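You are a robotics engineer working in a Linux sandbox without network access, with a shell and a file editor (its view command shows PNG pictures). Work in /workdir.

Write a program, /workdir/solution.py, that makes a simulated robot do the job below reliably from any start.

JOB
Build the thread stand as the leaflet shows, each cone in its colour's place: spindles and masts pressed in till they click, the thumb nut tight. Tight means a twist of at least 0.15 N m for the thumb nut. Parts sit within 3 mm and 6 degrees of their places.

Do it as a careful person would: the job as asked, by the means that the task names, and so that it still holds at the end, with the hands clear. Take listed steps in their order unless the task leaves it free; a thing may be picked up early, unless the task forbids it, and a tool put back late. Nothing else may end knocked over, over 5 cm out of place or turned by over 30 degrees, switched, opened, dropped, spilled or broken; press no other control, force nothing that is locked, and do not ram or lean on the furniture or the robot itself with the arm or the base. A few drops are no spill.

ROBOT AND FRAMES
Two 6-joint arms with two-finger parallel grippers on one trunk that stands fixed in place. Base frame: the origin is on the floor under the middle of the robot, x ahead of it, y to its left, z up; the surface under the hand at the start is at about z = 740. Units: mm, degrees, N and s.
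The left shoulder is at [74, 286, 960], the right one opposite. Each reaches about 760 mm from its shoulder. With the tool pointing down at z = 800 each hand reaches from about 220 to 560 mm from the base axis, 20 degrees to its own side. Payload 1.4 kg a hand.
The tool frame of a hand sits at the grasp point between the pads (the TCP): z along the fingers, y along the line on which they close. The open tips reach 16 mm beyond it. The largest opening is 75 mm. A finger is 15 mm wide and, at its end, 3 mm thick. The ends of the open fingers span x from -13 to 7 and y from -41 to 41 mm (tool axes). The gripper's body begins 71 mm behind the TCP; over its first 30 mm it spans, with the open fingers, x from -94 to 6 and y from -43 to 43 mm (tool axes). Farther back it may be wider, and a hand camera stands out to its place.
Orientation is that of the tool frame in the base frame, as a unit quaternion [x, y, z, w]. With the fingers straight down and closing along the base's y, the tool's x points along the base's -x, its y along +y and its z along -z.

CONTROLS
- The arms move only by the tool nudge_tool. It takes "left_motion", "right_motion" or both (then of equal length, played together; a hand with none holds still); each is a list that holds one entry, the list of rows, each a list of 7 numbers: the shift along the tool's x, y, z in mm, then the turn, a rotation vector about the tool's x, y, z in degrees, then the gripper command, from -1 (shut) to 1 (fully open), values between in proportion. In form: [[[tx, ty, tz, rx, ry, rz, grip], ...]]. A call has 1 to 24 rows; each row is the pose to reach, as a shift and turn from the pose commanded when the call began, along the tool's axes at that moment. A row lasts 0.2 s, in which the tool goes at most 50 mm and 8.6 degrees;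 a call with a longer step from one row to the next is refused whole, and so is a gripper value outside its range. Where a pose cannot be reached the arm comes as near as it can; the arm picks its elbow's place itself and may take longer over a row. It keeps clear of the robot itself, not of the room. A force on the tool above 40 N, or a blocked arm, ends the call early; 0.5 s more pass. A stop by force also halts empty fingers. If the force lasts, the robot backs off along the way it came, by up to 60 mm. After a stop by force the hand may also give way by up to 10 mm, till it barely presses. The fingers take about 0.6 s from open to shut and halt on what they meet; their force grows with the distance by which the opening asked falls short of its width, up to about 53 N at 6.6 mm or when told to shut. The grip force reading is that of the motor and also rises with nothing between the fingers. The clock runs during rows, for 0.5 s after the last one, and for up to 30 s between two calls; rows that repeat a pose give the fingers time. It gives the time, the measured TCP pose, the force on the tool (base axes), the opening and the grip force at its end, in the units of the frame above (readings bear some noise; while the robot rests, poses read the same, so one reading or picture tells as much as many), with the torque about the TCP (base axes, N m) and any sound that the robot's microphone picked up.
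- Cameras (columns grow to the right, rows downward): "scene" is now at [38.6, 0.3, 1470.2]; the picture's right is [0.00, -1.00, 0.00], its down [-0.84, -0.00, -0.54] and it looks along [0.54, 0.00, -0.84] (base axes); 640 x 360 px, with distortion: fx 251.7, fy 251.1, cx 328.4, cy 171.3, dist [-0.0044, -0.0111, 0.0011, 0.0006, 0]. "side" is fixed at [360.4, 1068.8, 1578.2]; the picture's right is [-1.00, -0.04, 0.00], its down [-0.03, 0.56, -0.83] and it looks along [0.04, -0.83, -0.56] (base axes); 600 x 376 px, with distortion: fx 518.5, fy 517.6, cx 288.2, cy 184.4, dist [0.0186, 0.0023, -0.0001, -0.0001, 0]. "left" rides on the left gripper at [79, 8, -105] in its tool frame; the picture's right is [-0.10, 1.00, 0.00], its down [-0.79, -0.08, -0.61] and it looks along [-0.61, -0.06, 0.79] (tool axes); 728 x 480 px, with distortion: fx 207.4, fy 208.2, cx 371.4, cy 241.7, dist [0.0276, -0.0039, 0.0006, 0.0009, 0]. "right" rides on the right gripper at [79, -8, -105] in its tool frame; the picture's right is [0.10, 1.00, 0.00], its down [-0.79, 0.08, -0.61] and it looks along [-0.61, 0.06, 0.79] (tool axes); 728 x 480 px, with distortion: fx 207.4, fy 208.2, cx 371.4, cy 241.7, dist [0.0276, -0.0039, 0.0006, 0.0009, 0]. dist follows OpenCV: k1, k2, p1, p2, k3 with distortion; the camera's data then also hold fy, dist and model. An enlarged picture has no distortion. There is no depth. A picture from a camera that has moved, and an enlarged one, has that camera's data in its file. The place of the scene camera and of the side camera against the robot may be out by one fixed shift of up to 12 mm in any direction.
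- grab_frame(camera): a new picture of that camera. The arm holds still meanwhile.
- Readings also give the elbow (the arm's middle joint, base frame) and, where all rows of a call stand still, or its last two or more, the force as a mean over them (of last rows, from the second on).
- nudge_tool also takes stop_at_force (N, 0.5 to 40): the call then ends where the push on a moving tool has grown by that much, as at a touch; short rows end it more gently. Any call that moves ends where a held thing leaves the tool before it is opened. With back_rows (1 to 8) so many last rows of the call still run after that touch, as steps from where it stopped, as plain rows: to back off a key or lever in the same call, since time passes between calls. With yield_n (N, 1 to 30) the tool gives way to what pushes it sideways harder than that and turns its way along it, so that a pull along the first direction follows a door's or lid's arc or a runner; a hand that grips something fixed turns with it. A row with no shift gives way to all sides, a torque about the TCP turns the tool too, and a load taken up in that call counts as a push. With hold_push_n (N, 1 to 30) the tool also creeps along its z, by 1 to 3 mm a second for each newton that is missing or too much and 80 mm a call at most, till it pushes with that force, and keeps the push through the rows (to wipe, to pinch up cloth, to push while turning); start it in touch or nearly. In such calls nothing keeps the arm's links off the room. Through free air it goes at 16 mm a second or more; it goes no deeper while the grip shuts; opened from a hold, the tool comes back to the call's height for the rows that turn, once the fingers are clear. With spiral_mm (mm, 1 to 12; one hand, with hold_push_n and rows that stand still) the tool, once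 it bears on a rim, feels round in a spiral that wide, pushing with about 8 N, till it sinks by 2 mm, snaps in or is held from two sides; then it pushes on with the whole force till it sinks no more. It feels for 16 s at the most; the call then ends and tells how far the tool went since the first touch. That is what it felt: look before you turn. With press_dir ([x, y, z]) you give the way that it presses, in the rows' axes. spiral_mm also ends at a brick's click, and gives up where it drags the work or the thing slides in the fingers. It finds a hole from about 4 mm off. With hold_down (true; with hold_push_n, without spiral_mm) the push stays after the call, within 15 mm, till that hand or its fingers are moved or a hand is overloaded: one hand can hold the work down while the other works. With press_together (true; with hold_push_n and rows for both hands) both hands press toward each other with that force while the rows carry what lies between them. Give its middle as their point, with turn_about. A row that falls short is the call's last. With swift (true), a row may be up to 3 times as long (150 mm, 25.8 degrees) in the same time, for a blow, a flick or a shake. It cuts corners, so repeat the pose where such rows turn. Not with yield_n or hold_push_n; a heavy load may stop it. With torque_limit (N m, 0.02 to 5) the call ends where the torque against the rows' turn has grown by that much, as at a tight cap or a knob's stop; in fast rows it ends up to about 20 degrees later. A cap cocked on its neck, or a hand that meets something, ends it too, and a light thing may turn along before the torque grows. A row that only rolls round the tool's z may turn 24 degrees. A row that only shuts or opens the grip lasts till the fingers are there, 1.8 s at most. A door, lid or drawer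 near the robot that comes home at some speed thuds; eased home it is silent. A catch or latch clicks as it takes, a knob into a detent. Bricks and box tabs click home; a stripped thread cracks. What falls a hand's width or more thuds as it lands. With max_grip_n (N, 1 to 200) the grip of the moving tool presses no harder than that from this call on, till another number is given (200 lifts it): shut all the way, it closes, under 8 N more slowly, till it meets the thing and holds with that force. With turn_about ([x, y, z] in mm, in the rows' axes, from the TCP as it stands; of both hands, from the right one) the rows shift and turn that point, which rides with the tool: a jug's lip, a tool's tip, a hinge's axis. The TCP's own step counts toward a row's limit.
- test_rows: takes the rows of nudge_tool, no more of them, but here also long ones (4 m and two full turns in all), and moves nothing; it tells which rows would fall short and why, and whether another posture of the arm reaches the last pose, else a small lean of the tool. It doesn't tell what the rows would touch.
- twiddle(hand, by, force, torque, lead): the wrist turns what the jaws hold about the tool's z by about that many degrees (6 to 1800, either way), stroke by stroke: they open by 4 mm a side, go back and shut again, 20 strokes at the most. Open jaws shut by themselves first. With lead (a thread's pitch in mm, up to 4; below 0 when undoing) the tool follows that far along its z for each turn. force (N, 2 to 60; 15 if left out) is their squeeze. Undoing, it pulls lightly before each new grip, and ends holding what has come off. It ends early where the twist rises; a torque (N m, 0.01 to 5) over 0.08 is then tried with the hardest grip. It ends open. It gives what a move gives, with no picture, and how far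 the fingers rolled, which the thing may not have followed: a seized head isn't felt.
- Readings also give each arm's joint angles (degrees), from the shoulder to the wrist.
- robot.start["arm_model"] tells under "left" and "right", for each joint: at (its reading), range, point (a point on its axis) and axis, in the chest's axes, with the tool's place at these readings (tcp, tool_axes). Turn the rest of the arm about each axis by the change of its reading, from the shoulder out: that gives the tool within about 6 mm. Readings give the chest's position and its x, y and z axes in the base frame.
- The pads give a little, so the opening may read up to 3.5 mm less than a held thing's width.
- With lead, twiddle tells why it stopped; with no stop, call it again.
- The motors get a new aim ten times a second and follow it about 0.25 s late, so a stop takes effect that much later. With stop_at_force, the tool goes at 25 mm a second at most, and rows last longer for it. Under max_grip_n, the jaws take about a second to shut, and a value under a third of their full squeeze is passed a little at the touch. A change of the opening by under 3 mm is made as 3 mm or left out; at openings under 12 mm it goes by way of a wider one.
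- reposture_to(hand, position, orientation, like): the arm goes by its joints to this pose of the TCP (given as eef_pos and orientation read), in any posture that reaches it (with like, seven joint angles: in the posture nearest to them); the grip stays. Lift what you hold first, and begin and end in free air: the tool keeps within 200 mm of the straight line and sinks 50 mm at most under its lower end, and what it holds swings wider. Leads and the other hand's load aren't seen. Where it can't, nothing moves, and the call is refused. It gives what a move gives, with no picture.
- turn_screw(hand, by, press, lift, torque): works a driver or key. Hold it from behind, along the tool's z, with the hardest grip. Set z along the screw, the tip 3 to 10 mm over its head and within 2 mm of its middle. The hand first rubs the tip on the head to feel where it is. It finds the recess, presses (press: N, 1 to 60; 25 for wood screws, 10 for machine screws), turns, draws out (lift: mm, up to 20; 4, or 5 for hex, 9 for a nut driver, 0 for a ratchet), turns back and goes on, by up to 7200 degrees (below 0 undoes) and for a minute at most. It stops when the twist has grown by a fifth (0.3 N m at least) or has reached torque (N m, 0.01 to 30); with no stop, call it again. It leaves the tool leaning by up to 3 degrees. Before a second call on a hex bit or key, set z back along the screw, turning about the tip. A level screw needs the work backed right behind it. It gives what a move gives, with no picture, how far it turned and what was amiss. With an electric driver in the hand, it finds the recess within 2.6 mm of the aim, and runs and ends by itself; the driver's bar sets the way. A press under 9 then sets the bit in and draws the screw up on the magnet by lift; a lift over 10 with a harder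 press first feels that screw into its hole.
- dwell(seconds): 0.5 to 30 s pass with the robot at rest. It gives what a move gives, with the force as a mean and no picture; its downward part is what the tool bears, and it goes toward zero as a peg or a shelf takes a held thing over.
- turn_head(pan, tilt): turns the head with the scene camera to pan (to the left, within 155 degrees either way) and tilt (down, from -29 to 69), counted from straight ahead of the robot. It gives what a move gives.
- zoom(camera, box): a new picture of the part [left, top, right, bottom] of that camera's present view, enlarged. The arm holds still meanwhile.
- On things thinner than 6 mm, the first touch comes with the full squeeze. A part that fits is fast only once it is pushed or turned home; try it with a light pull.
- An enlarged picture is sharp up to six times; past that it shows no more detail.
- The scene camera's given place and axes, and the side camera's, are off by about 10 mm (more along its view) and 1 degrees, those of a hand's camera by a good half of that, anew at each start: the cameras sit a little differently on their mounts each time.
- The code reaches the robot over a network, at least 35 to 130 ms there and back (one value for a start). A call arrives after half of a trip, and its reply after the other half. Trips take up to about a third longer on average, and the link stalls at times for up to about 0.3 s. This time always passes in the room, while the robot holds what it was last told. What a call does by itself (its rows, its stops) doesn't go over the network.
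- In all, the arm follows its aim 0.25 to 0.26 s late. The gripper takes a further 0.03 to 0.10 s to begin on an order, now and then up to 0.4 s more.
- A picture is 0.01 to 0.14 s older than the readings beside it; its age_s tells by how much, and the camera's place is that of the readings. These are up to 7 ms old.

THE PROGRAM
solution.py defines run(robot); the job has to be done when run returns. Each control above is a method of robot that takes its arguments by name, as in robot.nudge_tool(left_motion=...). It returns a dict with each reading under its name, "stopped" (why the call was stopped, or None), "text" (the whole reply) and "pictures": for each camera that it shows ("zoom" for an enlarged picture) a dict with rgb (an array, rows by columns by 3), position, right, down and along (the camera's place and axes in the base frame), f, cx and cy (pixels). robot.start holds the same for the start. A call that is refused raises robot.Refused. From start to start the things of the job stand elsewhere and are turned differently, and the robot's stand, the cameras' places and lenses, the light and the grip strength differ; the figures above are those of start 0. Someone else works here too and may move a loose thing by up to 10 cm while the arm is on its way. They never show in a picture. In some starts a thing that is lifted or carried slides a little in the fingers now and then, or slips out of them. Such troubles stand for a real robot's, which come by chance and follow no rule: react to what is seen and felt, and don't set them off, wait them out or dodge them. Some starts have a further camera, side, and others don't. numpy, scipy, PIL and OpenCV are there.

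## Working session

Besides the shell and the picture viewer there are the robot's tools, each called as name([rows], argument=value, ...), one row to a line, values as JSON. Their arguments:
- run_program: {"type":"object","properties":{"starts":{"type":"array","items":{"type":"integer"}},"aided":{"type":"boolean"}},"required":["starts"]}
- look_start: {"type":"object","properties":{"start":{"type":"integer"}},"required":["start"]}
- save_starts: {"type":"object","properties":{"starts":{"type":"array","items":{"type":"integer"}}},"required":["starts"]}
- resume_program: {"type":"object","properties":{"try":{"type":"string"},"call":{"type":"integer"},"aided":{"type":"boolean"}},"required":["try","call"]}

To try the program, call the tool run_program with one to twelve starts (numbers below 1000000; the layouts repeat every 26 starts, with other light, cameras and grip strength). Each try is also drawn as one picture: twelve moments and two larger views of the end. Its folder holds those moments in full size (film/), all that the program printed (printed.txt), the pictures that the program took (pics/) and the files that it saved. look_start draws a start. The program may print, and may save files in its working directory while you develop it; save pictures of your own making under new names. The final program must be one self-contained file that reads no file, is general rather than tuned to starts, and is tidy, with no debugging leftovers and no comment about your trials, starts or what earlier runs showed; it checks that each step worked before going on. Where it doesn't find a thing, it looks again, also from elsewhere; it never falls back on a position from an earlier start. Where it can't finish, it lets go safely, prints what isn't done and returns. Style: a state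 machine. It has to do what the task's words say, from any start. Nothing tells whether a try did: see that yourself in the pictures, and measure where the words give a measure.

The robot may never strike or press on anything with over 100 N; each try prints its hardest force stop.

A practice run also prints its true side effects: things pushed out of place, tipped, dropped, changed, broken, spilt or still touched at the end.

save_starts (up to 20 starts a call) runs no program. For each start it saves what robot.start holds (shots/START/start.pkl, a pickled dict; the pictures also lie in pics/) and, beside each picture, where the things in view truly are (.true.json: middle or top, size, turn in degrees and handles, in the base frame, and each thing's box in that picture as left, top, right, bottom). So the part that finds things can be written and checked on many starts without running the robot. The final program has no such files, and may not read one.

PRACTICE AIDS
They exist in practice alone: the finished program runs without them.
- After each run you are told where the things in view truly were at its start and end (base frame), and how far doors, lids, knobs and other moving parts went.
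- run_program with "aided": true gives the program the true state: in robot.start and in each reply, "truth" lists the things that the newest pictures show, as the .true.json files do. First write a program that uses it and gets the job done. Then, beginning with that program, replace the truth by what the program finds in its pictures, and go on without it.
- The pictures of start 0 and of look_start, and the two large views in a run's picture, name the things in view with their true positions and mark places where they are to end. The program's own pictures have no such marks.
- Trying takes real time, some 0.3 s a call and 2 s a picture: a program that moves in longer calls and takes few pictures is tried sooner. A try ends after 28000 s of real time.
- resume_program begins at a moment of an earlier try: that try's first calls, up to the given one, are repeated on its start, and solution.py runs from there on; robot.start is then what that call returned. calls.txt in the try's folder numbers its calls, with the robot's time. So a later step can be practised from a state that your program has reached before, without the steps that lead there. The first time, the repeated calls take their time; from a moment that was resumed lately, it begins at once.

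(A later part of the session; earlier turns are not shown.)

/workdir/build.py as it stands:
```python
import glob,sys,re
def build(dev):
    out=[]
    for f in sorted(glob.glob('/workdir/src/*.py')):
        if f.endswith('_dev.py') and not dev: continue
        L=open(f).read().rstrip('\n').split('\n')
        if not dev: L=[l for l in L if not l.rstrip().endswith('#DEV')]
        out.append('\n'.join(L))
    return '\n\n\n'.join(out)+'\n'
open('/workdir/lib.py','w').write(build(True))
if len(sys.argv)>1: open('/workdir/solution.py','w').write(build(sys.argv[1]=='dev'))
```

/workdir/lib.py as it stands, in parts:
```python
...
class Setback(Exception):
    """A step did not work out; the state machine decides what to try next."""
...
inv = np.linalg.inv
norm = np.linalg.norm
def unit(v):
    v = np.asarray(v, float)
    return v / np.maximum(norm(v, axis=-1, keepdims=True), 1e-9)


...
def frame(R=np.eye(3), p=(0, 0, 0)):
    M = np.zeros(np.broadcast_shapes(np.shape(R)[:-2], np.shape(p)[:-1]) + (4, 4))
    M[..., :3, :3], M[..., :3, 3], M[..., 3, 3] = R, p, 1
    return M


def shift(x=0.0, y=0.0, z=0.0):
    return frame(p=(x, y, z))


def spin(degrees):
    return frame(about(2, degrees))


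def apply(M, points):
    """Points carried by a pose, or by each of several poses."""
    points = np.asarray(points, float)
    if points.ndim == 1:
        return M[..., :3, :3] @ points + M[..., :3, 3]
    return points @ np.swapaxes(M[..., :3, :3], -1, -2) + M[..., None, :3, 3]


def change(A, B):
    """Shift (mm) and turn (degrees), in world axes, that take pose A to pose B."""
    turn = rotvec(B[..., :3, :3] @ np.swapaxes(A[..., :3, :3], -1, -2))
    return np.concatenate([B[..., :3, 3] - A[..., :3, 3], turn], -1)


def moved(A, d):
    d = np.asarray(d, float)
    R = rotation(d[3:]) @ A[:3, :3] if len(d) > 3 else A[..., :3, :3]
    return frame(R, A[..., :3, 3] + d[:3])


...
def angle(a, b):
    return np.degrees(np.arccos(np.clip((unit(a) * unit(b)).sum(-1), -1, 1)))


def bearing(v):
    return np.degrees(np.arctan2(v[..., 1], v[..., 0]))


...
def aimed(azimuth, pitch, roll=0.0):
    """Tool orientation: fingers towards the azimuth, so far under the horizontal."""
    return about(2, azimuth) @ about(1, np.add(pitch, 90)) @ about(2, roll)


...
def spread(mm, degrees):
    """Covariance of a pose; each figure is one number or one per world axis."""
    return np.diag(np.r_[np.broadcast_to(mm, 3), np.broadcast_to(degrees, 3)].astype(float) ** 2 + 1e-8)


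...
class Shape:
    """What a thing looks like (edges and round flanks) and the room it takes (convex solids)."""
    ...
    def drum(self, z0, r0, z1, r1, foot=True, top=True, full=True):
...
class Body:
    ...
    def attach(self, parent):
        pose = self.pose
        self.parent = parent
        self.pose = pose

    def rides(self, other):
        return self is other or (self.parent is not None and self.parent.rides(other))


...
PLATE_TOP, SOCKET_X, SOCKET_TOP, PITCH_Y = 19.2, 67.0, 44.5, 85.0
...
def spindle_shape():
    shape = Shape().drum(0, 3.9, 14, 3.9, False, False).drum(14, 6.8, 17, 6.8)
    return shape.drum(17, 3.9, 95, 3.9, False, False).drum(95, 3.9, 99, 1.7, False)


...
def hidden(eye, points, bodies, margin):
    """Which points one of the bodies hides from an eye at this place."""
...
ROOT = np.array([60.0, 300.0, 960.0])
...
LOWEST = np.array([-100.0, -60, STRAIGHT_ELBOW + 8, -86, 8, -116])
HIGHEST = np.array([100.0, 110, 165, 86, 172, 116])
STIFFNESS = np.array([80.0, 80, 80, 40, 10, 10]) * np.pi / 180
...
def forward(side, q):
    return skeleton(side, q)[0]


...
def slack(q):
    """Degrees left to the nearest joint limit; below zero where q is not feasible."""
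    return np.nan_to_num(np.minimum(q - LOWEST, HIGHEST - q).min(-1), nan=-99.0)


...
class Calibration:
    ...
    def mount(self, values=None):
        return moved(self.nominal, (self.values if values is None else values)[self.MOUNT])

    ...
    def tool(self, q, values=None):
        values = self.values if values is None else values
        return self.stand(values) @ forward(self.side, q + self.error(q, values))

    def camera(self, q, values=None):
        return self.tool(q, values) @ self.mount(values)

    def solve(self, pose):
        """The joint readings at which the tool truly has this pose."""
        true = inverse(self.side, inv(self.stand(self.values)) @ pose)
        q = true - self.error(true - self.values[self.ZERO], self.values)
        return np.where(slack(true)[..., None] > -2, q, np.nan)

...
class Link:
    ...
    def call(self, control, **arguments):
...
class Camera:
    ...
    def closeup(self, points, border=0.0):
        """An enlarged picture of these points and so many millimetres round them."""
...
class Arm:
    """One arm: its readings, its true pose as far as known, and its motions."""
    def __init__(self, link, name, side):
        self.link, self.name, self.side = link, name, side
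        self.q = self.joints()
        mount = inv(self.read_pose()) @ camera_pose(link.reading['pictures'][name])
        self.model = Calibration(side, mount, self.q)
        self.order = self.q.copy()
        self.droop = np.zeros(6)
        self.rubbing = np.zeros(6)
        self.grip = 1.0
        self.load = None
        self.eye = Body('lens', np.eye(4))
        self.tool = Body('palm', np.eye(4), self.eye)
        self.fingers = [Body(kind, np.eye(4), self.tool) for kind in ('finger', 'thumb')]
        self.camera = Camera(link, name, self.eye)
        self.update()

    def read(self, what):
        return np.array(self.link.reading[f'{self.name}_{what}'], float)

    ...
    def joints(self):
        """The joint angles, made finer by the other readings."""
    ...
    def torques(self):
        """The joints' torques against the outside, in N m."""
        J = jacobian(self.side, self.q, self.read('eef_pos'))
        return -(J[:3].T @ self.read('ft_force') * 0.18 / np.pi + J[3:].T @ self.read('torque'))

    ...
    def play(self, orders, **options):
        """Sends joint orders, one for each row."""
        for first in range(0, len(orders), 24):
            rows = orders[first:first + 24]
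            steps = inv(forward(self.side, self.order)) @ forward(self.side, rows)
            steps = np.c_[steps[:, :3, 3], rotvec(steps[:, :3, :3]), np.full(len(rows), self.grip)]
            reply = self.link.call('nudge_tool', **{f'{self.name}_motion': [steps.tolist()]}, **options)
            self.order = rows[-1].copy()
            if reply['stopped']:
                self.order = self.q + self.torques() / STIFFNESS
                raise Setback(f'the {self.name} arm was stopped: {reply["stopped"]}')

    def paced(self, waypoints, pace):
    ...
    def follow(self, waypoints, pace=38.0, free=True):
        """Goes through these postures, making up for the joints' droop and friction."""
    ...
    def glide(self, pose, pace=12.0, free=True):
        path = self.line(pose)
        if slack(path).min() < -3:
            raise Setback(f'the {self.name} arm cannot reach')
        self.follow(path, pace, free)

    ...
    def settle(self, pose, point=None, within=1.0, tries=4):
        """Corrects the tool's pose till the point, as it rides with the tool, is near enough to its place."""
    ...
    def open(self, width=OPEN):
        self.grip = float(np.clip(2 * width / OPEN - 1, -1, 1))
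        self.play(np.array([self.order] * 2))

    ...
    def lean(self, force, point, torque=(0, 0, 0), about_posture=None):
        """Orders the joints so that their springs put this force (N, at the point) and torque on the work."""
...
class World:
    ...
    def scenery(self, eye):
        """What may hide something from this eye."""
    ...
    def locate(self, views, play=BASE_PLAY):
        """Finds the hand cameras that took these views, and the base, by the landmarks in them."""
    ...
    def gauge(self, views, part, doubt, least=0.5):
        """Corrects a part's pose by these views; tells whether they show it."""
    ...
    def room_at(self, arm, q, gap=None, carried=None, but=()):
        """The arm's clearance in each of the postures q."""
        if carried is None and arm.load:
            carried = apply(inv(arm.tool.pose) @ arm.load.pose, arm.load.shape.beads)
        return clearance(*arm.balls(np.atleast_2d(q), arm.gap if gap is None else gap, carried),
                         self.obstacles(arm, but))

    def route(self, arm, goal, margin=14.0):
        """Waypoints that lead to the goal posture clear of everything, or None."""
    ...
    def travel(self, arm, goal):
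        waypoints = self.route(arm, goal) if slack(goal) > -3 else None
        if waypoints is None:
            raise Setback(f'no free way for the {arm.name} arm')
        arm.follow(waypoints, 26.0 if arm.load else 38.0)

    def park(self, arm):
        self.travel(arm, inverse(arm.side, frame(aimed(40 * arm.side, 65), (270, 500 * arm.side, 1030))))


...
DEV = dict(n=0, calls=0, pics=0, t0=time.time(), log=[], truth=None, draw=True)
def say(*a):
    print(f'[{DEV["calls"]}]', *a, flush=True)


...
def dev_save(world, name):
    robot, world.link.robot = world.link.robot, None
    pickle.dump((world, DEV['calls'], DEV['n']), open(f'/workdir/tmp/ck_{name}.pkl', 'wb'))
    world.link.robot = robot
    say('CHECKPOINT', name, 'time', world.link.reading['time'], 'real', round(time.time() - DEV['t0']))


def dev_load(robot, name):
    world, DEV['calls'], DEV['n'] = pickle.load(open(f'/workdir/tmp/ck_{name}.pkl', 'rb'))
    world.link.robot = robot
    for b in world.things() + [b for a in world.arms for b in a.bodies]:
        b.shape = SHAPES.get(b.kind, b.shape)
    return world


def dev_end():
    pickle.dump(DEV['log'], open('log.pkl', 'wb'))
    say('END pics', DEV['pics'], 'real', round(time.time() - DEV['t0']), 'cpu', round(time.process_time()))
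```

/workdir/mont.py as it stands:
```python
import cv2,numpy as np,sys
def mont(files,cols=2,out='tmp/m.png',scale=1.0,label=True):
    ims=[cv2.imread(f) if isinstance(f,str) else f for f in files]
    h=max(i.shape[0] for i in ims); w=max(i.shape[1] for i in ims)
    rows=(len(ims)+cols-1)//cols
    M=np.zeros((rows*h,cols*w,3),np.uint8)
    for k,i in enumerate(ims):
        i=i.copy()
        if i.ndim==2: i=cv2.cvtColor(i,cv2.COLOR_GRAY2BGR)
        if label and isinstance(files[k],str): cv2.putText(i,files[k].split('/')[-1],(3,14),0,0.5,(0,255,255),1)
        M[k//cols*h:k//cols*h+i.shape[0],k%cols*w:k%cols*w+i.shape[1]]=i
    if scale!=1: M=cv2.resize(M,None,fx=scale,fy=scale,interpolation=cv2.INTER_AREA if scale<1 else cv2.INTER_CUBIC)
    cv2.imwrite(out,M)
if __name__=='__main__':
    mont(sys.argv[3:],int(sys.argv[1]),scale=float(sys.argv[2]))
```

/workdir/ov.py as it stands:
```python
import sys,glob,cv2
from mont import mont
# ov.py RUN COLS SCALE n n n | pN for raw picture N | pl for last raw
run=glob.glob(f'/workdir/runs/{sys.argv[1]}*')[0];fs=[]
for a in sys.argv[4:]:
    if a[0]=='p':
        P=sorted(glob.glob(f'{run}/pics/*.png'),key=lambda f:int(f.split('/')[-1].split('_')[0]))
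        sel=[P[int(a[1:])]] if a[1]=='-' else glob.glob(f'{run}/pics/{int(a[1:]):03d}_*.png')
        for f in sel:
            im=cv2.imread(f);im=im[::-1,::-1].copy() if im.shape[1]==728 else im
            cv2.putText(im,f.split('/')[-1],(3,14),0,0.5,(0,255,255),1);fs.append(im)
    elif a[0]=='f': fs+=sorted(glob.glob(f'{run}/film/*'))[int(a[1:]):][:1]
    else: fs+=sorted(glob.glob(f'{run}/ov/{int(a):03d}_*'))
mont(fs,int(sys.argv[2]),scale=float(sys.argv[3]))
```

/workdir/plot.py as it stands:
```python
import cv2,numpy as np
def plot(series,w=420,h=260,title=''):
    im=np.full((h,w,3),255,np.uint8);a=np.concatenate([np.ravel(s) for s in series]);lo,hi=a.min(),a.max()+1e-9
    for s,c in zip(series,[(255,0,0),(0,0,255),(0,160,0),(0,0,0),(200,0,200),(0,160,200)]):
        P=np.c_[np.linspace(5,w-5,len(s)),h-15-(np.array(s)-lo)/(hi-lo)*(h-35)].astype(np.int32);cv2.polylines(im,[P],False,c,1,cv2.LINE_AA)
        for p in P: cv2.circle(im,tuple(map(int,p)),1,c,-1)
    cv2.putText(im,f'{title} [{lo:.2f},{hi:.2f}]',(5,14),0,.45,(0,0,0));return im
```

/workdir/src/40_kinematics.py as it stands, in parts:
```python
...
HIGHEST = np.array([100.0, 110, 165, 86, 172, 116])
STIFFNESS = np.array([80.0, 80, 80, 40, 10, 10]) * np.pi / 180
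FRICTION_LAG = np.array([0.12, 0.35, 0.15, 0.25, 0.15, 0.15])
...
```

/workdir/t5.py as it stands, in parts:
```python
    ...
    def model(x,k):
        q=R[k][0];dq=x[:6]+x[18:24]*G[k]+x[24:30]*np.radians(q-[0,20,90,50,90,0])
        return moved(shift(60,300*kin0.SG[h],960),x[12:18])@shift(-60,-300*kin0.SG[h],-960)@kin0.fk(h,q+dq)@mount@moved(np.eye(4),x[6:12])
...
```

View /workdir/tmp/m.png

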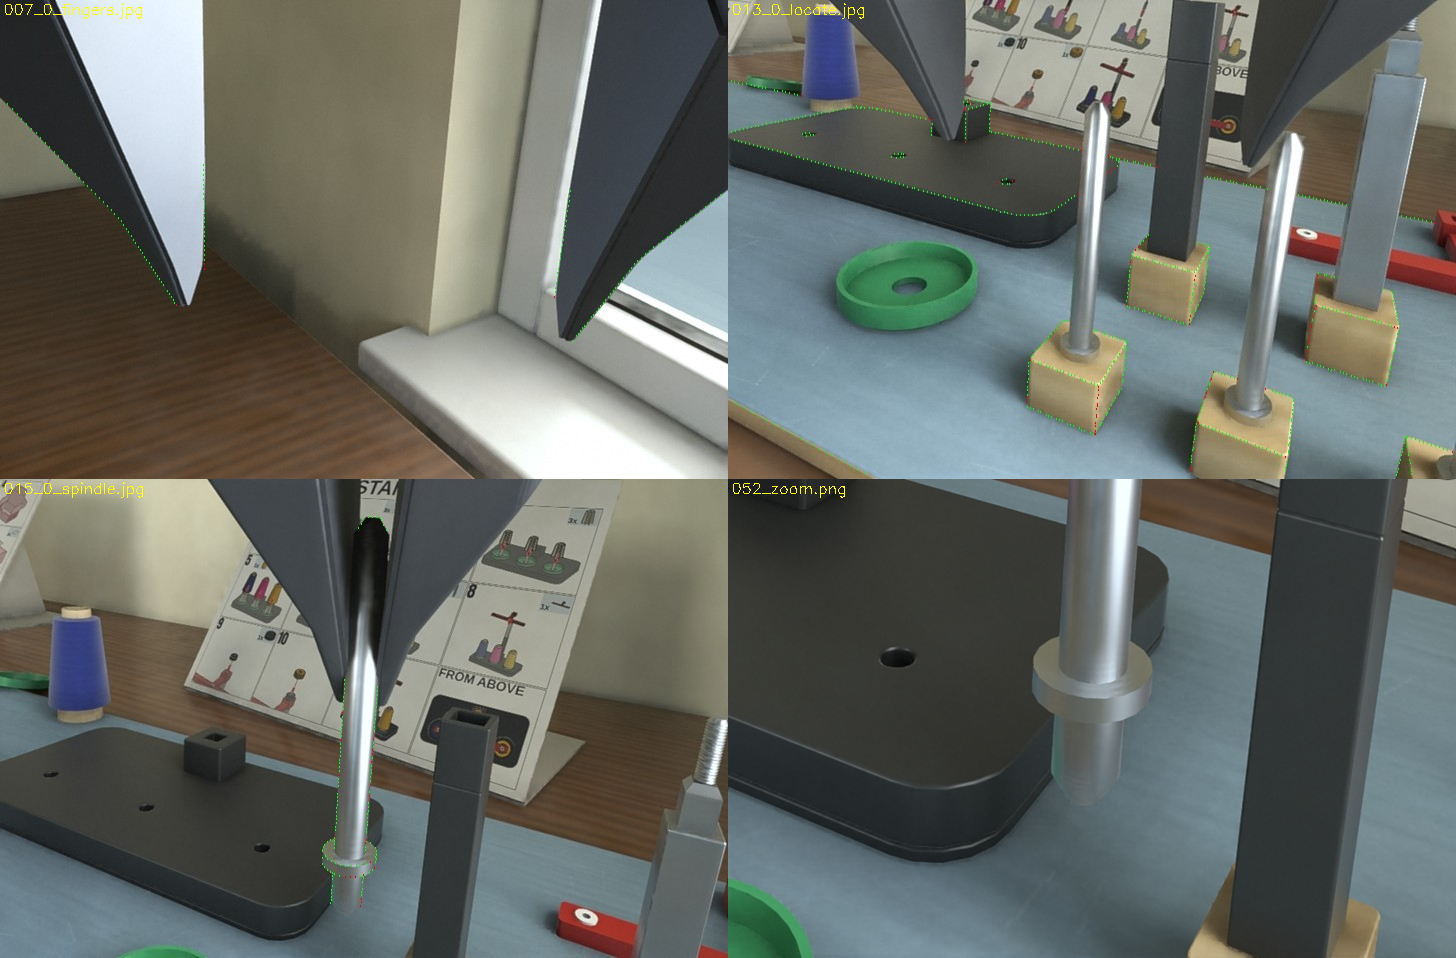

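```bash
cd /workdir && cat > t10.py <<'E'
from lib import *
import sys,glob
def table(run,k):
    L=pickle.load(open(glob.glob(f'/workdir/runs/{run}*')[0]+'/log.pkl','rb'));out=[]
    class F: pass
    name=('left','right')[k]
    for i,(c,a,r,o) in enumerate(L[:-1]):
        if c!='nudge_tool' or name+'_motion' not in a: continue
        arm=Arm.__new__(Arm);arm.link=F();arm.link.reading=r;arm.name=name;arm.side=1-2*k;arm.q=arm.joints()
        out.append((i+1,L[i+1][3][k]-arm.q,arm.torques(),arm.q,arm.read('ft_force'),arm.read('torque')))
    return out
if __name__=='__main__':
    T=table(sys.argv[1],int(sys.argv[2]))
    for i,d,t,q,f,m in T: print(i,d,t/STIFFNESS,f)
E
python3 t10.py 010 1
```

```text
3 [-0.24 -0.21  0.11 -0.01  0.08 -0.29] [-0.08 -0.15 -0.24 -0.14  0.67 -0.12] [-0.2  0.7 -1. ]
4 [-0.19 -0.1   0.13 -0.28 -0.15  0.32] [ 0.01  0.1   0.23  0.24 -0.1   0.22] [ 0.3 -0.5  0.7]
18 [ 0.05  0.13 -0.1   0.01  0.21  0.04] [-0.05 -0.26 -0.26 -0.16  0.24  0.05] [-0.3  0.1 -1. ]
20 [ 0.14  0.13 -0.26  0.15 -0.09 -0.01] [ 0.14  0.33  0.41  0.42 -0.47  0.21] [ 1.  -0.1  1.2]
22 [ 0.07  0.38 -0.31  0.05 -0.05  0.31] [-0.35 -0.46 -1.   -1.45  0.09  0.12] [-3.9  1.9 -1.9]
24 [ 0.06  0.21 -0.64  0.    0.33  0.12] [ 0.15  0.22  1.03  1.63 -0.42 -0.25] [5.2 0.2 0.9]
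27 [-0.3  -0.61  0.46  0.2  -0.24 -0.22] [-0.02  0.14  0.3   0.32 -0.05 -0.  ] [ 0.6 -0.4  0.9]
28 [ 0.08  0.6  -0.15 -0.33 -0.07 -0.2 ] [ 0.21 -0.33 -0.61 -0.59 -0.81  0.14] [-1.3 -1.2 -1. ]
30 [ 0.13  0.6  -0.37 -0.05  0.21  0.11] [-0.08  0.11  0.18  0.16  0.4  -0.08] [0.3 0.4 0.4]
31 [ 0.08  0.29 -0.61  0.27  0.04  0.01] [ 0.18 -0.12 -0.22 -0.26 -0.75  0.  ] [-0.4 -0.7 -0.1]
32 [ 0.04 -0.01 -0.58  0.39  0.09 -0.15] [ 0.12 -0.27 -0.27 -0.22 -0.49  0.21] [-0.1 -0.5 -1. ]
33 [ 0.04  0.31 -0.41 -0.02  0.1  -0.27] [ 0.07 -0.12 -0.36 -0.41 -0.1  -0.31] [-1.2 -0.5  0.1]
34 [ 0.07  0.34 -0.24 -0.05  0.11 -0.31] [ 0.14  0.06 -0.05 -0.11 -0.76  0.28] [-0.3 -0.6  0.5]
35 [ 0.04  0.27 -0.09 -0.05  0.07  0.1 ] [ 0.27 -0.05 -0.16 -0.16 -0.75  0.1 ] [-0.3 -1.1  0. ]
36 [ 0.04  0.22  0.08 -0.54  0.12  0.43] [ 0.21 -0.19 -0.2  -0.16 -0.63  0.1 ] [ 0.  -0.8 -0.7]
37 [-0.05  0.    0.18 -0.34  0.12 -0.06] [ 0.14  0.11  0.22  0.22 -0.65  0.26] [ 0.8 -0.3  0.2]
38 [ 0.03  0.01  0.18 -0.34  0.18 -0.05] [-0.03 -0.01 -0.02  0.    0.08  0.01] [-0.1  0.1 -0.1]
39 [-0.19 -0.43 -0.22  0.01 -0.03 -0.17] [ 0.2  -0.34 -0.1   0.04 -0.8   0.24] [ 1.2 -0.4 -1.5]
40 [-0.26 -0.5  -0.35 -0.04 -0.24 -0.07] [-0.12 -0.18 -0.17 -0.07  0.18  0.14] [-0.1  0.4 -0.8]
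```

```bash
cd /workdir && python3 - <<'E'
from t10 import *
T=table('010',1)
q0=T[9][3]
for i,d,t,q,f,m in T[9:17]: print(i,'ord',d+q-q0,' q',q-q0, ' tq',t)
E
cat t9.py; cat runs/009_start1/solution.py
```

```text
31 ord [ 0.08  0.29 -0.61  0.27  0.04  0.01]  q [0. 0. 0. 0. 0. 0.]  tq [ 0.26 -0.16 -0.3  -0.18 -0.13  0.  ]
32 ord [ 0.09 -0.41 -0.78  1.19  0.1  -0.14]  q [ 0.05 -0.4  -0.2   0.8   0.01  0.01]  tq [ 0.16 -0.38 -0.37 -0.15 -0.08  0.04]
33 ord [ 0.06  0.05 -0.8   0.74  0.13 -0.28]  q [ 0.02 -0.26 -0.39  0.75  0.03 -0.01]  tq [ 0.09 -0.16 -0.5  -0.29 -0.02 -0.05]
34 ord [ 0.06  0.14 -0.6   0.53  0.15 -0.4 ]  q [-0.01 -0.2  -0.35  0.58  0.03 -0.09]  tq [ 0.2   0.08 -0.07 -0.08 -0.13  0.05]
35 ord [ 0.09  0.06 -0.44  0.54  0.16 -0.4 ]  q [ 0.05 -0.21 -0.35  0.59  0.09 -0.49]  tq [ 0.38 -0.07 -0.22 -0.12 -0.13  0.02]
36 ord [ 0.05 -0.   -0.35  0.54  0.15  0.03]  q [ 0.01 -0.22 -0.43  1.07  0.02 -0.4 ]  tq [ 0.3  -0.27 -0.27 -0.11 -0.11  0.02]
37 ord [ 0.06 -0.03 -0.27  0.33  0.18  0.16]  q [ 0.11 -0.04 -0.46  0.67  0.06  0.22]  tq [ 0.2   0.15  0.31  0.15 -0.11  0.05]
38 ord [ 0.06 -0.03 -0.27  0.33  0.18  0.16]  q [ 0.04 -0.04 -0.45  0.67  0.    0.22]  tq [-0.05 -0.02 -0.03  0.    0.01  0.  ]
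from kin0 import *
from plot import *
from mont import mont
from scipy.optimize import least_squares
import glob
L=pickle.load(open(sorted(glob.glob('runs/*/log.pkl'))[-1],'rb'));h='right'
def est(r):
    q=joints(r,h);M=pose(r,h)
    f=lambda x:np.r_[(x-q)/.03,diff(fk(h,x),M)/[.1,.1,.1,.04,.04,.04],(frames(h,x)[1][2][0]-r[h+'_elbow'])/.1]
    s=least_squares(f,q);return s.x,s.cost
E_=[est(l[2]) for l in L[4:]];Q=np.array([e[0] for e in E_]);C=np.array([ik(h,l[3][h]) for l in L[4:]]);print(np.mean([e[1] for e in E_]))
mont([plot([C[:,j],Q[:,j]],title=f'j{j+1}') for j in range(6)]+[plot([C[:,j]-Q[:,j]],title=f'err{j+1}') for j in range(6)],3)
import sys,os,time
sys.path.insert(0,'/workdir')
from kin0 import *
def run(robot):
    b=Bot(robot)
    for h in SG:
        M=b.cmd[h].copy();M[2,3]=1010;b.lin(h,M)
    h='right'
    jmove(b,'left',T(orient(35,70),(330,500,1030)))
    M=T(orient(25,48),(550,-60,950));q0=ik(h,M)
    r=b.call('reposture_to',hand=h,position=list(M[:3,3]),orientation=list(Ro.from_matrix(M[:3,:3]).as_quat()));b.cmd[h]=M;b.rep(h)
    q=q0.copy()
    for d in [.1]*14+[-.1]*22+[.3]*6+[-.3]*6+[1,-1,1,-1,2,-2]:
        q=q+d*np.array([1,1,-1,2,2,2]);b.rows(h,[fk(h,q)])
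    b.call('dwell',seconds=2)
    b.save()
```

```bash
cd /workdir && python3 - <<'E'
s=open('src/45_robot.py').read()
s=s.replace('''            if reply['stopped']:
                self.order = self.q + self.torques() / STIFFNESS
                raise Setback(f'the {self.name} arm was stopped: {reply["stopped"]}')
''','''            if reply['stopped'] or 'out of reach' in reply['text']:
                self.order = self.q + self.droop
                self.adrift = True
                raise Setback(f'the {self.name} arm was stopped: {reply["stopped"] or "out of reach"}')

    def anchor(self):
        """In free air, makes sure that the robot's commanded pose is the one that the rows count from."""
        self.order = np.clip(self.q, LOWEST, HIGHEST)
        pose = forward(self.side, self.order)
        self.link.call('reposture_to', hand=self.name, position=pose[:3, 3].tolist(),
                       orientation=Rotation.from_matrix(pose[:3, :3]).as_quat().tolist(),
                       like=np.insert(self.order, 2, 0).tolist())
        self.droop = np.zeros(6)
        self.adrift = False
''')
s=s.replace("        self.droop = np.zeros(6)\n        self.rubbing","        self.adrift = True\n        self.droop = np.zeros(6)\n        self.rubbing")
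open('src/45_robot.py','w').write(s)
s=open('src/50_world.py').read()
s=s.replace('''        arm.follow(waypoints, 26.0 if arm.load else 38.0)
''','''        arm.follow(waypoints, 26.0 if arm.load else 38.0)
        if arm.adrift:
            arm.anchor()
            arm.follow([goal])
''')
s+='''
    def lookouts(self, arm, points, across=None, count=2500):
        """Postures from which the arm's camera sees the points, the best first; if asked, from across a direction."""
        centre, draw = points.mean(0), self.dice.uniform
        towards = bearing(centre - ROOT * (1, arm.side, 1)) + draw(-85, 85, count)
        dip, distance = draw(5, 55, count), draw(140, 300, count)
        R = aimed(towards + draw(-35, 35, count), draw(15, 85, count), draw(-45, 45, count) * draw(0, 2, count))
        eyes = centre - aimed(towards, dip)[:, :, 2] * distance[:, None]
        q = np.vstack([arm.q, arm.model.solve(frame(R, eyes - R @ arm.model.mount()[:3, 3]))])
        q = q[(slack(q) > 4) | (np.arange(len(q)) == 0)]
        cameras = arm.model.camera(q)
        local = apply(inv(cameras), points)
        framed = (np.abs(local[..., :2]) < local[..., 2:] * (1.3, 0.9)).all((1, 2))
        sight = centre - cameras[:, :3, 3]
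        cost = norm(sight, axis=1) / 150 + np.sqrt(norm(q - arm.q, axis=1)) / 12 + angle(sight, cameras[:, :3, 2]) / 60
        if across is not None:
            cost += 4 * (unit(sight) @ unit(across)) ** 2 + 2 * unit(sight)[:, 2] ** 2
        others = [b for b in self.scenery(arm.eye) if not b.rides(arm.eye)]
        own = [b for b in self.scenery(arm.eye) if b.rides(arm.eye)]
        for k in np.flatnonzero(framed)[np.argsort(cost[framed])][:250]:
            back = arm.eye.pose @ inv(cameras[k])
            lost = hidden(cameras[k, :3, 3], points, others, -0.3) | hidden(arm.eye.at, apply(back, points), own, 4)
            if lost.mean() < 0.26 and self.room_at(arm, q[k])[0] > 24:
                yield q[k]

    def watch(self, arm, points, across=None):
        """Takes the arm to a lookout on the points; tells whether there is one."""
        for q in itertools.islice(self.lookouts(arm, points, across), 3):
            if np.array_equal(q, arm.q):
                return True
            if self.route(arm, q) is not None:
                self.travel(arm, q)
                return True
        return False
'''
open('src/50_world.py','w').write(s)
s=open('src/25_parts.py').read()
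s=s.replace("shape = Shape().drum(0, 3.9, 14, 3.9, False, False).drum(14, 6.8, 17, 6.8)","shape = Shape().drum(0, 1.9, 3, 3.9, top=False).drum(3, 3.9, 14, 3.9, False, False).drum(14, 6.8, 17, 6.8)")
open('src/25_parts.py','w').write(s)
E
cat > solution.py <<'E'
import sys
sys.path.insert(0,'/workdir')
from lib import *
def run(robot):
  try:
    w=dev_load(robot,'sp1');L,R=w.arms;sp=R.load
    for a in w.arms: a.anchor()
    seat=lambda:w.base.pose@shift(0,85,PLATE_TOP-14)
    def goal(up): 
        G=inv(sp.pose)@R.tool.pose
        az=bearing(G[:3,2])
        return moved(seat(),(0,0,up))@spin(38-az)@G
    w.travel(R,R.model.solve(goal(30)));R.settle(goal(22),sp.at)
    pts=np.vstack([apply(seat(),[(0,0,15),(0,0,16)]),apply(sp.pose,[(0,0,-1),(0,0,-2)])])
    t=time.time();say('watch',w.watch(L,pts,(pts[0]-R.eye.at)*(1,1,0)),time.time()-t,L.q)
    def look():
        P=np.vstack([pts[:1],apply(sp.pose,[(0,0,0),(0,0,70)])])
        v=[a.camera.closeup(P,15) for a in (R,L)]
        w.locate(v[:1]);w.gauge(v[:1],sp,spread(1,1));say('own',change(seat(),sp.pose))
        w.locate(v);w.gauge(v,sp,spread(1,1));say('both',change(seat(),sp.pose))
    look()
    R.settle(goal(16.5),sp.at,.8);look()
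    R.settle(goal(16.5),sp.at,.8);say(change(seat(),sp.pose))
    def still(tag):
        R.play(np.array([R.order]*2));say(tag,change(seat(),sp.pose),'F',R.read('ft_force'),R.read('torque'),'dq',R.order-R.q,'tq/K',R.torques()/STIFFNESS)
    still('hover')
    R.glide(goal(8),4,False);still('8')
    R.glide(goal(-3),4,False);still('-3')
    for F in (3,6,9,12,15,19,23,27):
        R.lean((0,0,-F),sp.at);still(F)
        if change(seat(),sp.pose)[2]<-3:break
    look()
    R.lean((0,0,0),sp.at);still(0)
    R.open(40);sp.attach(w.base);R.load=None
    R.glide(R.tool.pose@shift(z=-40));look()
    dev_save(w,'sp2')
  finally: dev_end()
E
python3 build.py
```

```text
(no output)
```

resume_program(try="010_start1", call=42, aided=true)

```text
start 1: the program ran to its end; ended at 112 s after 38 calls; force stops 0; side effects: none; picture: runs/011_start1/film.png
truly, at the start (base frame, mm): cone dish middle [503.0, 395.0, 754.0], turned 61.0 degrees; cone holder middle [514.0, 306.0, 771.0], turned -113.0 degrees; navy thread cone middle [676.0, 207.0, 801.0], turned 72.0 degrees; cone dish middle [712.0, 342.0, 751.0], turned -7.0 degrees; cone holder middle [410.0, 318.0, 771.0], turned -15.0 degrees; pink thread cone middle [411.0, 186.0, 801.0], turned -107.0 degrees; cone dish middle [450.0, -99.0, 754.0], turned 82.0 degrees; cone holder middle [420.0, 400.0, 771.0], turned 134.0 degrees; yellow thread cone middle [597.0, 459.0, 792.0], turned -64.0 degrees; thread guide middle [630.0, -341.0, 757.0], turned -91.0 degrees; spacer collar middle [430.0, -365.0, 761.0], turned -90.0 degrees; spindle middle [430.0, -190.0, 802.0], turned -90.0 degrees; spindle middle [430.0, -245.0, 802.0], turned -90.0 degrees; spindle middle [430.0, -300.0, 802.0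], turned -90.0 degrees; black mast middle [505.0, -200.0, 818.0], turned -90.0 degrees; silver mast middle [505.0, -275.0, 826.0], turned -90.0 degrees
truly, at the end (base frame, mm): cone dish middle [503.0, 395.0, 754.0], turned 61.0 degrees; cone holder middle [514.0, 306.0, 771.0], turned -113.0 degrees; navy thread cone middle [676.0, 207.0, 801.0], turned 72.0 degrees; cone dish middle [713.0, 342.0, 751.0], turned -7.0 degrees; cone holder middle [410.0, 318.0, 771.0], turned -15.0 degrees; pink thread cone middle [411.0, 186.0, 801.0], turned -108.0 degrees; cone dish middle [450.0, -99.0, 754.0], turned 81.0 degrees; cone holder middle [420.0, 400.0, 771.0], turned 134.0 degrees; yellow thread cone middle [597.0, 459.0, 792.0], turned -64.0 degrees; thread guide middle [630.0, -341.0, 757.0], turned -91.0 degrees; spacer collar middle [430.0, -365.0, 761.0], turned -90.0 degrees; spindle middle [550.0, 85.0, 806.0], turned -85.0 degrees; spindle middle [430.0, -245.0, 802.0], turned -90.0 degrees; spindle middle [430.0, -300.0, 802.0], turned -90.0 degrees; black mast middle [505.0, -200.0, 818.0], turned -90.0 degrees; silver mast middle [505.0, -275.0, 826.0], turned -90.0 degrees
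] hover [ 0.18  0.09 17.    0.1  -0.16 18.53] F [ 1.9  2.3 -1.4] [ 0.    0.01 -0.02] dq [-0.15 -0.57  0.06 -0.44 -0.24 -0.17] tq/K [-0.27 -0.37  0.12  0.64  0.54 -0.26]
[60] 8 [ 0.27 -0.44  9.51  0.01 -0.07 18.47] F [ 0.4 -0.2  0.5] [-0.04  0.    0.  ] dq [-0.1   0.17  0.28 -0.75 -0.21 -0.1 ] tq/K [ 0.18  0.22  0.15  0.11 -0.52  0.22]
[62] -3 [ 0.77  0.24  1.01  0.08 -0.21 18.5 ] F [-0.8 -1.2  1.5] [-0.06  0.07  0.02] dq [-0.09  0.29  0.55 -0.98 -0.2  -0.05] tq/K [ 0.19  0.46  0.09 -0.29 -0.36  0.2 ]
[64] 3 [ 0.7   0.25  0.75  0.1  -0.21 18.5 ] F [0.7 0.8 4. ] [-0.03  0.1   0.  ] dq [-0.04  0.93  0.92  0.15 -0.08 -0.05] tq/K [-0.09  1.77  1.17  0.86  0.38 -0.2 ]
[66] 6 [-0.    0.43 -0.32  0.1  -0.27 18.57] F [-1.2 -0.2  5.7] [-0.05  0.07 -0.01] dq [-0.11  2.39  1.18  1.06 -0.1  -0.02] tq/K [-0.25  2.31  1.25  0.53  0.58 -0.22]
[68] 9 [ 0.86  0.92 -1.15  0.39 -0.56 18.57] F [-2.  -0.2  8.6] [-0.12  0.13 -0.06] dq [ 0.02  3.73  1.77  2.06  0.06 -0.06] tq/K [-0.44  3.44  1.85  0.73  0.83 -0.52]
[70] 12 [ 3.6   2.4  -2.82  0.8  -1.38 18.54] F [-1.6 -1.5 12.9] [-0.16  0.17 -0.01] dq [-0.01  5.07  2.06  3.61 -0.05 -0.03] tq/K [ 0.09  5.24  2.88  1.31 -0.19  0.04]
[72] 15 [ 6.18  5.17 -4.23  1.2  -2.05 18.61] F [-5.3 -4.  15. ] [-0.15  0.1   0.01] dq [-0.09  5.93  3.93  3.51  0.03 -0.04] tq/K [-0.06  5.79  2.69  0.52  0.1   0.17]
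[74] fit24 locate sup 0.35/297 lens[0.9 0.5 1.8 0.2 -0.3 0.0] base[-2.1 -1.1 -0.0 -0.0 0.0 0.3]
[74] fit25 spindle sup 0.61/86 spindle[-0.5 -0.5 -0.0 0.3 -0.6 -0.0]
[74] own [ 5.75  4.49 -4.24  1.37 -2.67 18.58]
[74] fit26 locate sup 0.58/714 lens[-0.0 0.1 0.2 0.0 -0.0 -0.0] lens[0.6 0.2 0.8 0.1 -0.2 -0.0] base[0.3 0.6 -0.0 -0.0 0.0 -0.1]
[74] fit27 spindle sup 0.41/235 spindle[-1.8 -1.5 0.3 0.9 -0.9 0.0]
[74] both [ 6.21  4.23 -2.9   1.46 -2.87 18.61]
[76] 0 [ 8.28  4.98  2.35  1.89 -3.6  18.43] F [-2.2 -1.   0.1] [ 0.09 -0.11 -0.01] dq [ 0.02  0.51 -0.76  0.48 -0.18 -0.16] tq/K [-0.25 -0.08 -0.3  -0.47  0.53 -0.2 ]
[80] fit28 locate sup 0.71/455 lens[-0.5 -0.1 -0.7 -0.1 0.2 0.2] base[-0.3 -0.4 0.0 0.0 -0.0 0.0]
[80] fit29 spindle sup 0.61/176 spindle[-2.5 -0.7 -1.0 1.8 -1.0 0.1]
[80] own [ 6.14  4.77  1.48  3.63 -5.   18.49]
[80] fit30 locate sup 0.76/1093 lens[-0.2 -0.0 0.0 0.0 0.0 0.0] lens[0.2 -0.0 -0.0 0.0 0.0 0.1] base[0.2 0.1 0.0 -0.0 -0.0 0.0]
[80] fit31 spindle sup 0.46/326 spindle[-0.5 -0.4 0.6 0.5 -0.5 -0.0]
[80] both [ 6.14  4.77  1.48  3.63 -4.99 18.49]
[80] CHECKPOINT sp2 time 112.3 real 113
[80] END pics 8 real 113 cpu 2
```

```bash
cd /workdir && head -20 runs/011_start1/printed.txt; tail -42 runs/011_start1/calls.txt | tr '\n' ';'; python3 ov.py 011 2 1 22 26 30
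```

```text
[49] watch True 3.287485361099243 [  3.62  36.65  98.34  17.6   58.32 -25.89]
[51] fit16 locate sup 0.92/278 lens[0.3 0.0 -3.1 -0.1 0.3 0.1] base[1.3 -0.6 0.0 0.0 -0.0 0.2]
[51] fit17 spindle sup 0.81/141 spindle[-0.6 -0.3 0.5 0.4 -0.1 -0.0]
[51] own [-2.42  0.39 19.54  0.4   0.   18.12]
[51] fit18 locate sup 0.93/698 lens[0.5 1.7 -0.9 0.1 -0.3 0.1] lens[0.1 -0.3 -0.2 0.0 -0.0 0.0] base[0.4 -0.5 0.0 0.0 0.0 0.2]
[51] fit19 spindle sup 0.73/250 spindle[0.2 0.3 -0.3 -0.1 0.2 0.0]
[51] both [-2.11  0.9  19.05  0.37  0.15 17.96]
[56] fit20 locate sup 0.90/269 lens[-0.2 0.3 -0.1 0.0 0.0 0.1] base[0.2 -0.8 -0.0 -0.0 0.0 -0.1]
[56] fit21 spindle sup 0.82/151 spindle[-0.5 -0.5 0.6 0.0 -0.2 0.0]
[56] own [-1.09  0.75 16.   -0.06 -0.21 18.57]
[56] fit22 locate sup 0.91/690 lens[0.2 -0.2 0.1 0.0 -0.0 -0.0] lens[-0.2 0.3 -0.1 0.0 -0.0 0.1] base[0.0 0.5 -0.0 -0.0 0.0 0.1]
[56] fit23 spindle sup 0.67/277 spindle[0.3 0.3 -0.4 -0.2 0.3 0.0]
[56] both [-0.86  0.98 15.64 -0.17  0.07 18.5 ]
[57] [ 0.11  0.1  16.99  0.1  -0.15 18.54]
[58] hover [ 0.18  0.09 17.    0.1  -0.16 18.53] F [ 1.9  2.3 -1.4] [ 0.    0.01 -0.02] dq [-0.15 -0.57  0.06 -0.44 -0.24 -0.17] tq/K [-0.27 -0.37  0.12  0.64  0.54 -0.26]
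[60] 8 [ 0.27 -0.44  9.51  0.01 -0.07 18.47] F [ 0.4 -0.2  0.5] [-0.04  0.    0.  ] dq [-0.1   0.17  0.28 -0.75 -0.21 -0.1 ] tq/K [ 0.18  0.22  0.15  0.11 -0.52  0.22]
[62] -3 [ 0.77  0.24  1.01  0.08 -0.21 18.5 ] F [-0.8 -1.2  1.5] [-0.06  0.07  0.02] dq [-0.09  0.29  0.55 -0.98 -0.2  -0.05] tq/K [ 0.19  0.46  0.09 -0.29 -0.36  0.2 ]
[64] 3 [ 0.7   0.25  0.75  0.1  -0.21 18.5 ] F [0.7 0.8 4. ] [-0.03  0.1   0.  ] dq [-0.04  0.93  0.92  0.15 -0.08 -0.05] tq/K [-0.09  1.77  1.17  0.86  0.38 -0.2 ]
[66] 6 [-0.    0.43 -0.32  0.1  -0.27 18.57] F [-1.2 -0.2  5.7] [-0.05  0.07 -0.01] dq [-0.11  2.39  1.18  1.06 -0.1  -0.02] tq/K [-0.25  2.31  1.25  0.53  0.58 -0.22]
[68] 9 [ 0.86  0.92 -1.15  0.39 -0.56 18.57] F [-2.  -0.2  8.6] [-0.12  0.13 -0.06] dq [ 0.02  3.73  1.77  2.06  0.06 -0.06] tq/K [-0.44  3.44  1.85  0.73  0.83 -0.52]
39 61.2 s nudge_tool;40 63.6 s nudge_tool;41 63.7 s zoom;42 63.8 s zoom;43 64.7 s reposture_to;44 65.5 s reposture_to;45 69.6 s nudge_tool;46 71.0 s nudge_tool;47 72.3 s nudge_tool;48 73.7 s nudge_tool;49 77.7 s nudge_tool;50 77.8 s zoom;51 77.9 s zoom;52 79.5 s nudge_tool;53 80.8 s nudge_tool;54 82.2 s nudge_tool;55 82.3 s zoom;56 82.4 s zoom;57 83.9 s nudge_tool;58 84.9 s nudge_tool;59 86.7 s nudge_tool;60 87.7 s nudge_tool;61 89.7 s nudge_tool;62 90.7 s nudge_tool;63 92.2 s nudge_tool;64 93.2 s nudge_tool;65 95.0 s nudge_tool;66 96.0 s nudge_tool;67 97.7 s nudge_tool;68 98.7 s nudge_tool;69 100.5 s nudge_tool;70 101.5 s nudge_tool;71 103.2 s nudge_tool;72 104.2 s nudge_tool;73 104.3 s zoom;74 104.4 s zoom;75 107.9 s nudge_tool;76 108.9 s nudge_tool;77 110.1 s nudge_tool;78 112.3 s nudge_tool;79 112.3 s zoom;80 112.4 s zoom;
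```

View /workdir/tmp/m.png

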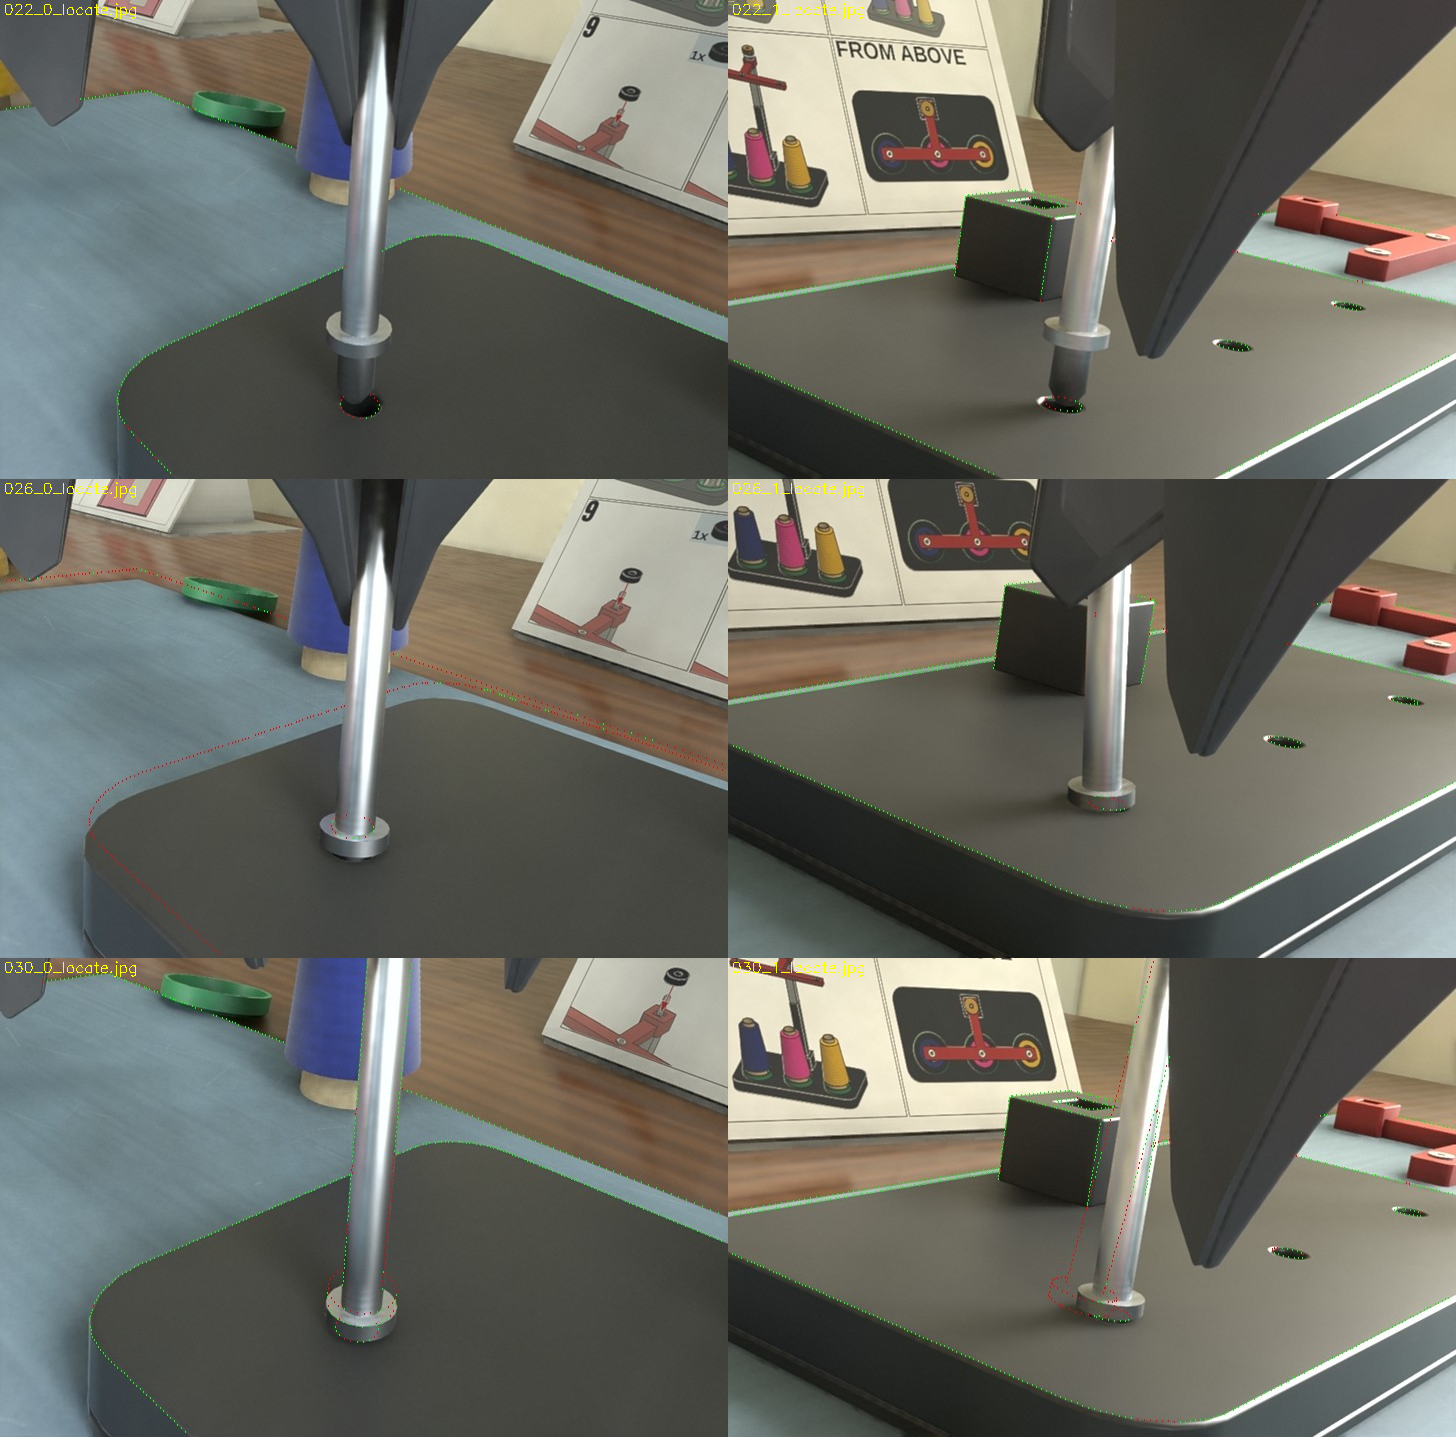

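```bash
cd /workdir && sed -i 's/STIFFNESS = np.array(\[80.0, 80, 80, 40, 10, 10\])/STIFFNESS = np.array([80.0, 80, 80, 12, 10, 10])/' src/40_kinematics.py && python3 build.py && python3 - <<'E'
s=open('solution.py').read()
s=s.replace("""    for F in (3,6,9,12,15,19,23,27):
        R.lean((0,0,-F),sp.at);still(F)
        if change(seat(),sp.pose)[2]<-3:break
    look()
    R.lean((0,0,0),sp.at);still(0)
""","""    q=R.q.copy();P=sp.at
    for F in (4,8,12,15,18,21,24,27,30):
        R.lean((0,0,-F),P,about_posture=q);still(F)
        if any('click' in l[2]['text'] for l in DEV['log'][-3:]):break
    R.lean((0,0,0),P,about_posture=q);still(0)
""").replace("sp.attach(w.base);","sp.attach(w.base);sp.pose=seat();").replace("    look()\n    R.settle(goal(16.5),sp.at,.8);look()","    R.settle(goal(16.5),sp.at,.8);look()").replace("    for a in w.arms: a.anchor()","    say('t',time.time()-DEV['t0'])\n    for a in w.arms: a.anchor()")
open('solution.py','w').write(s)
E
```

```text
(no output)
```

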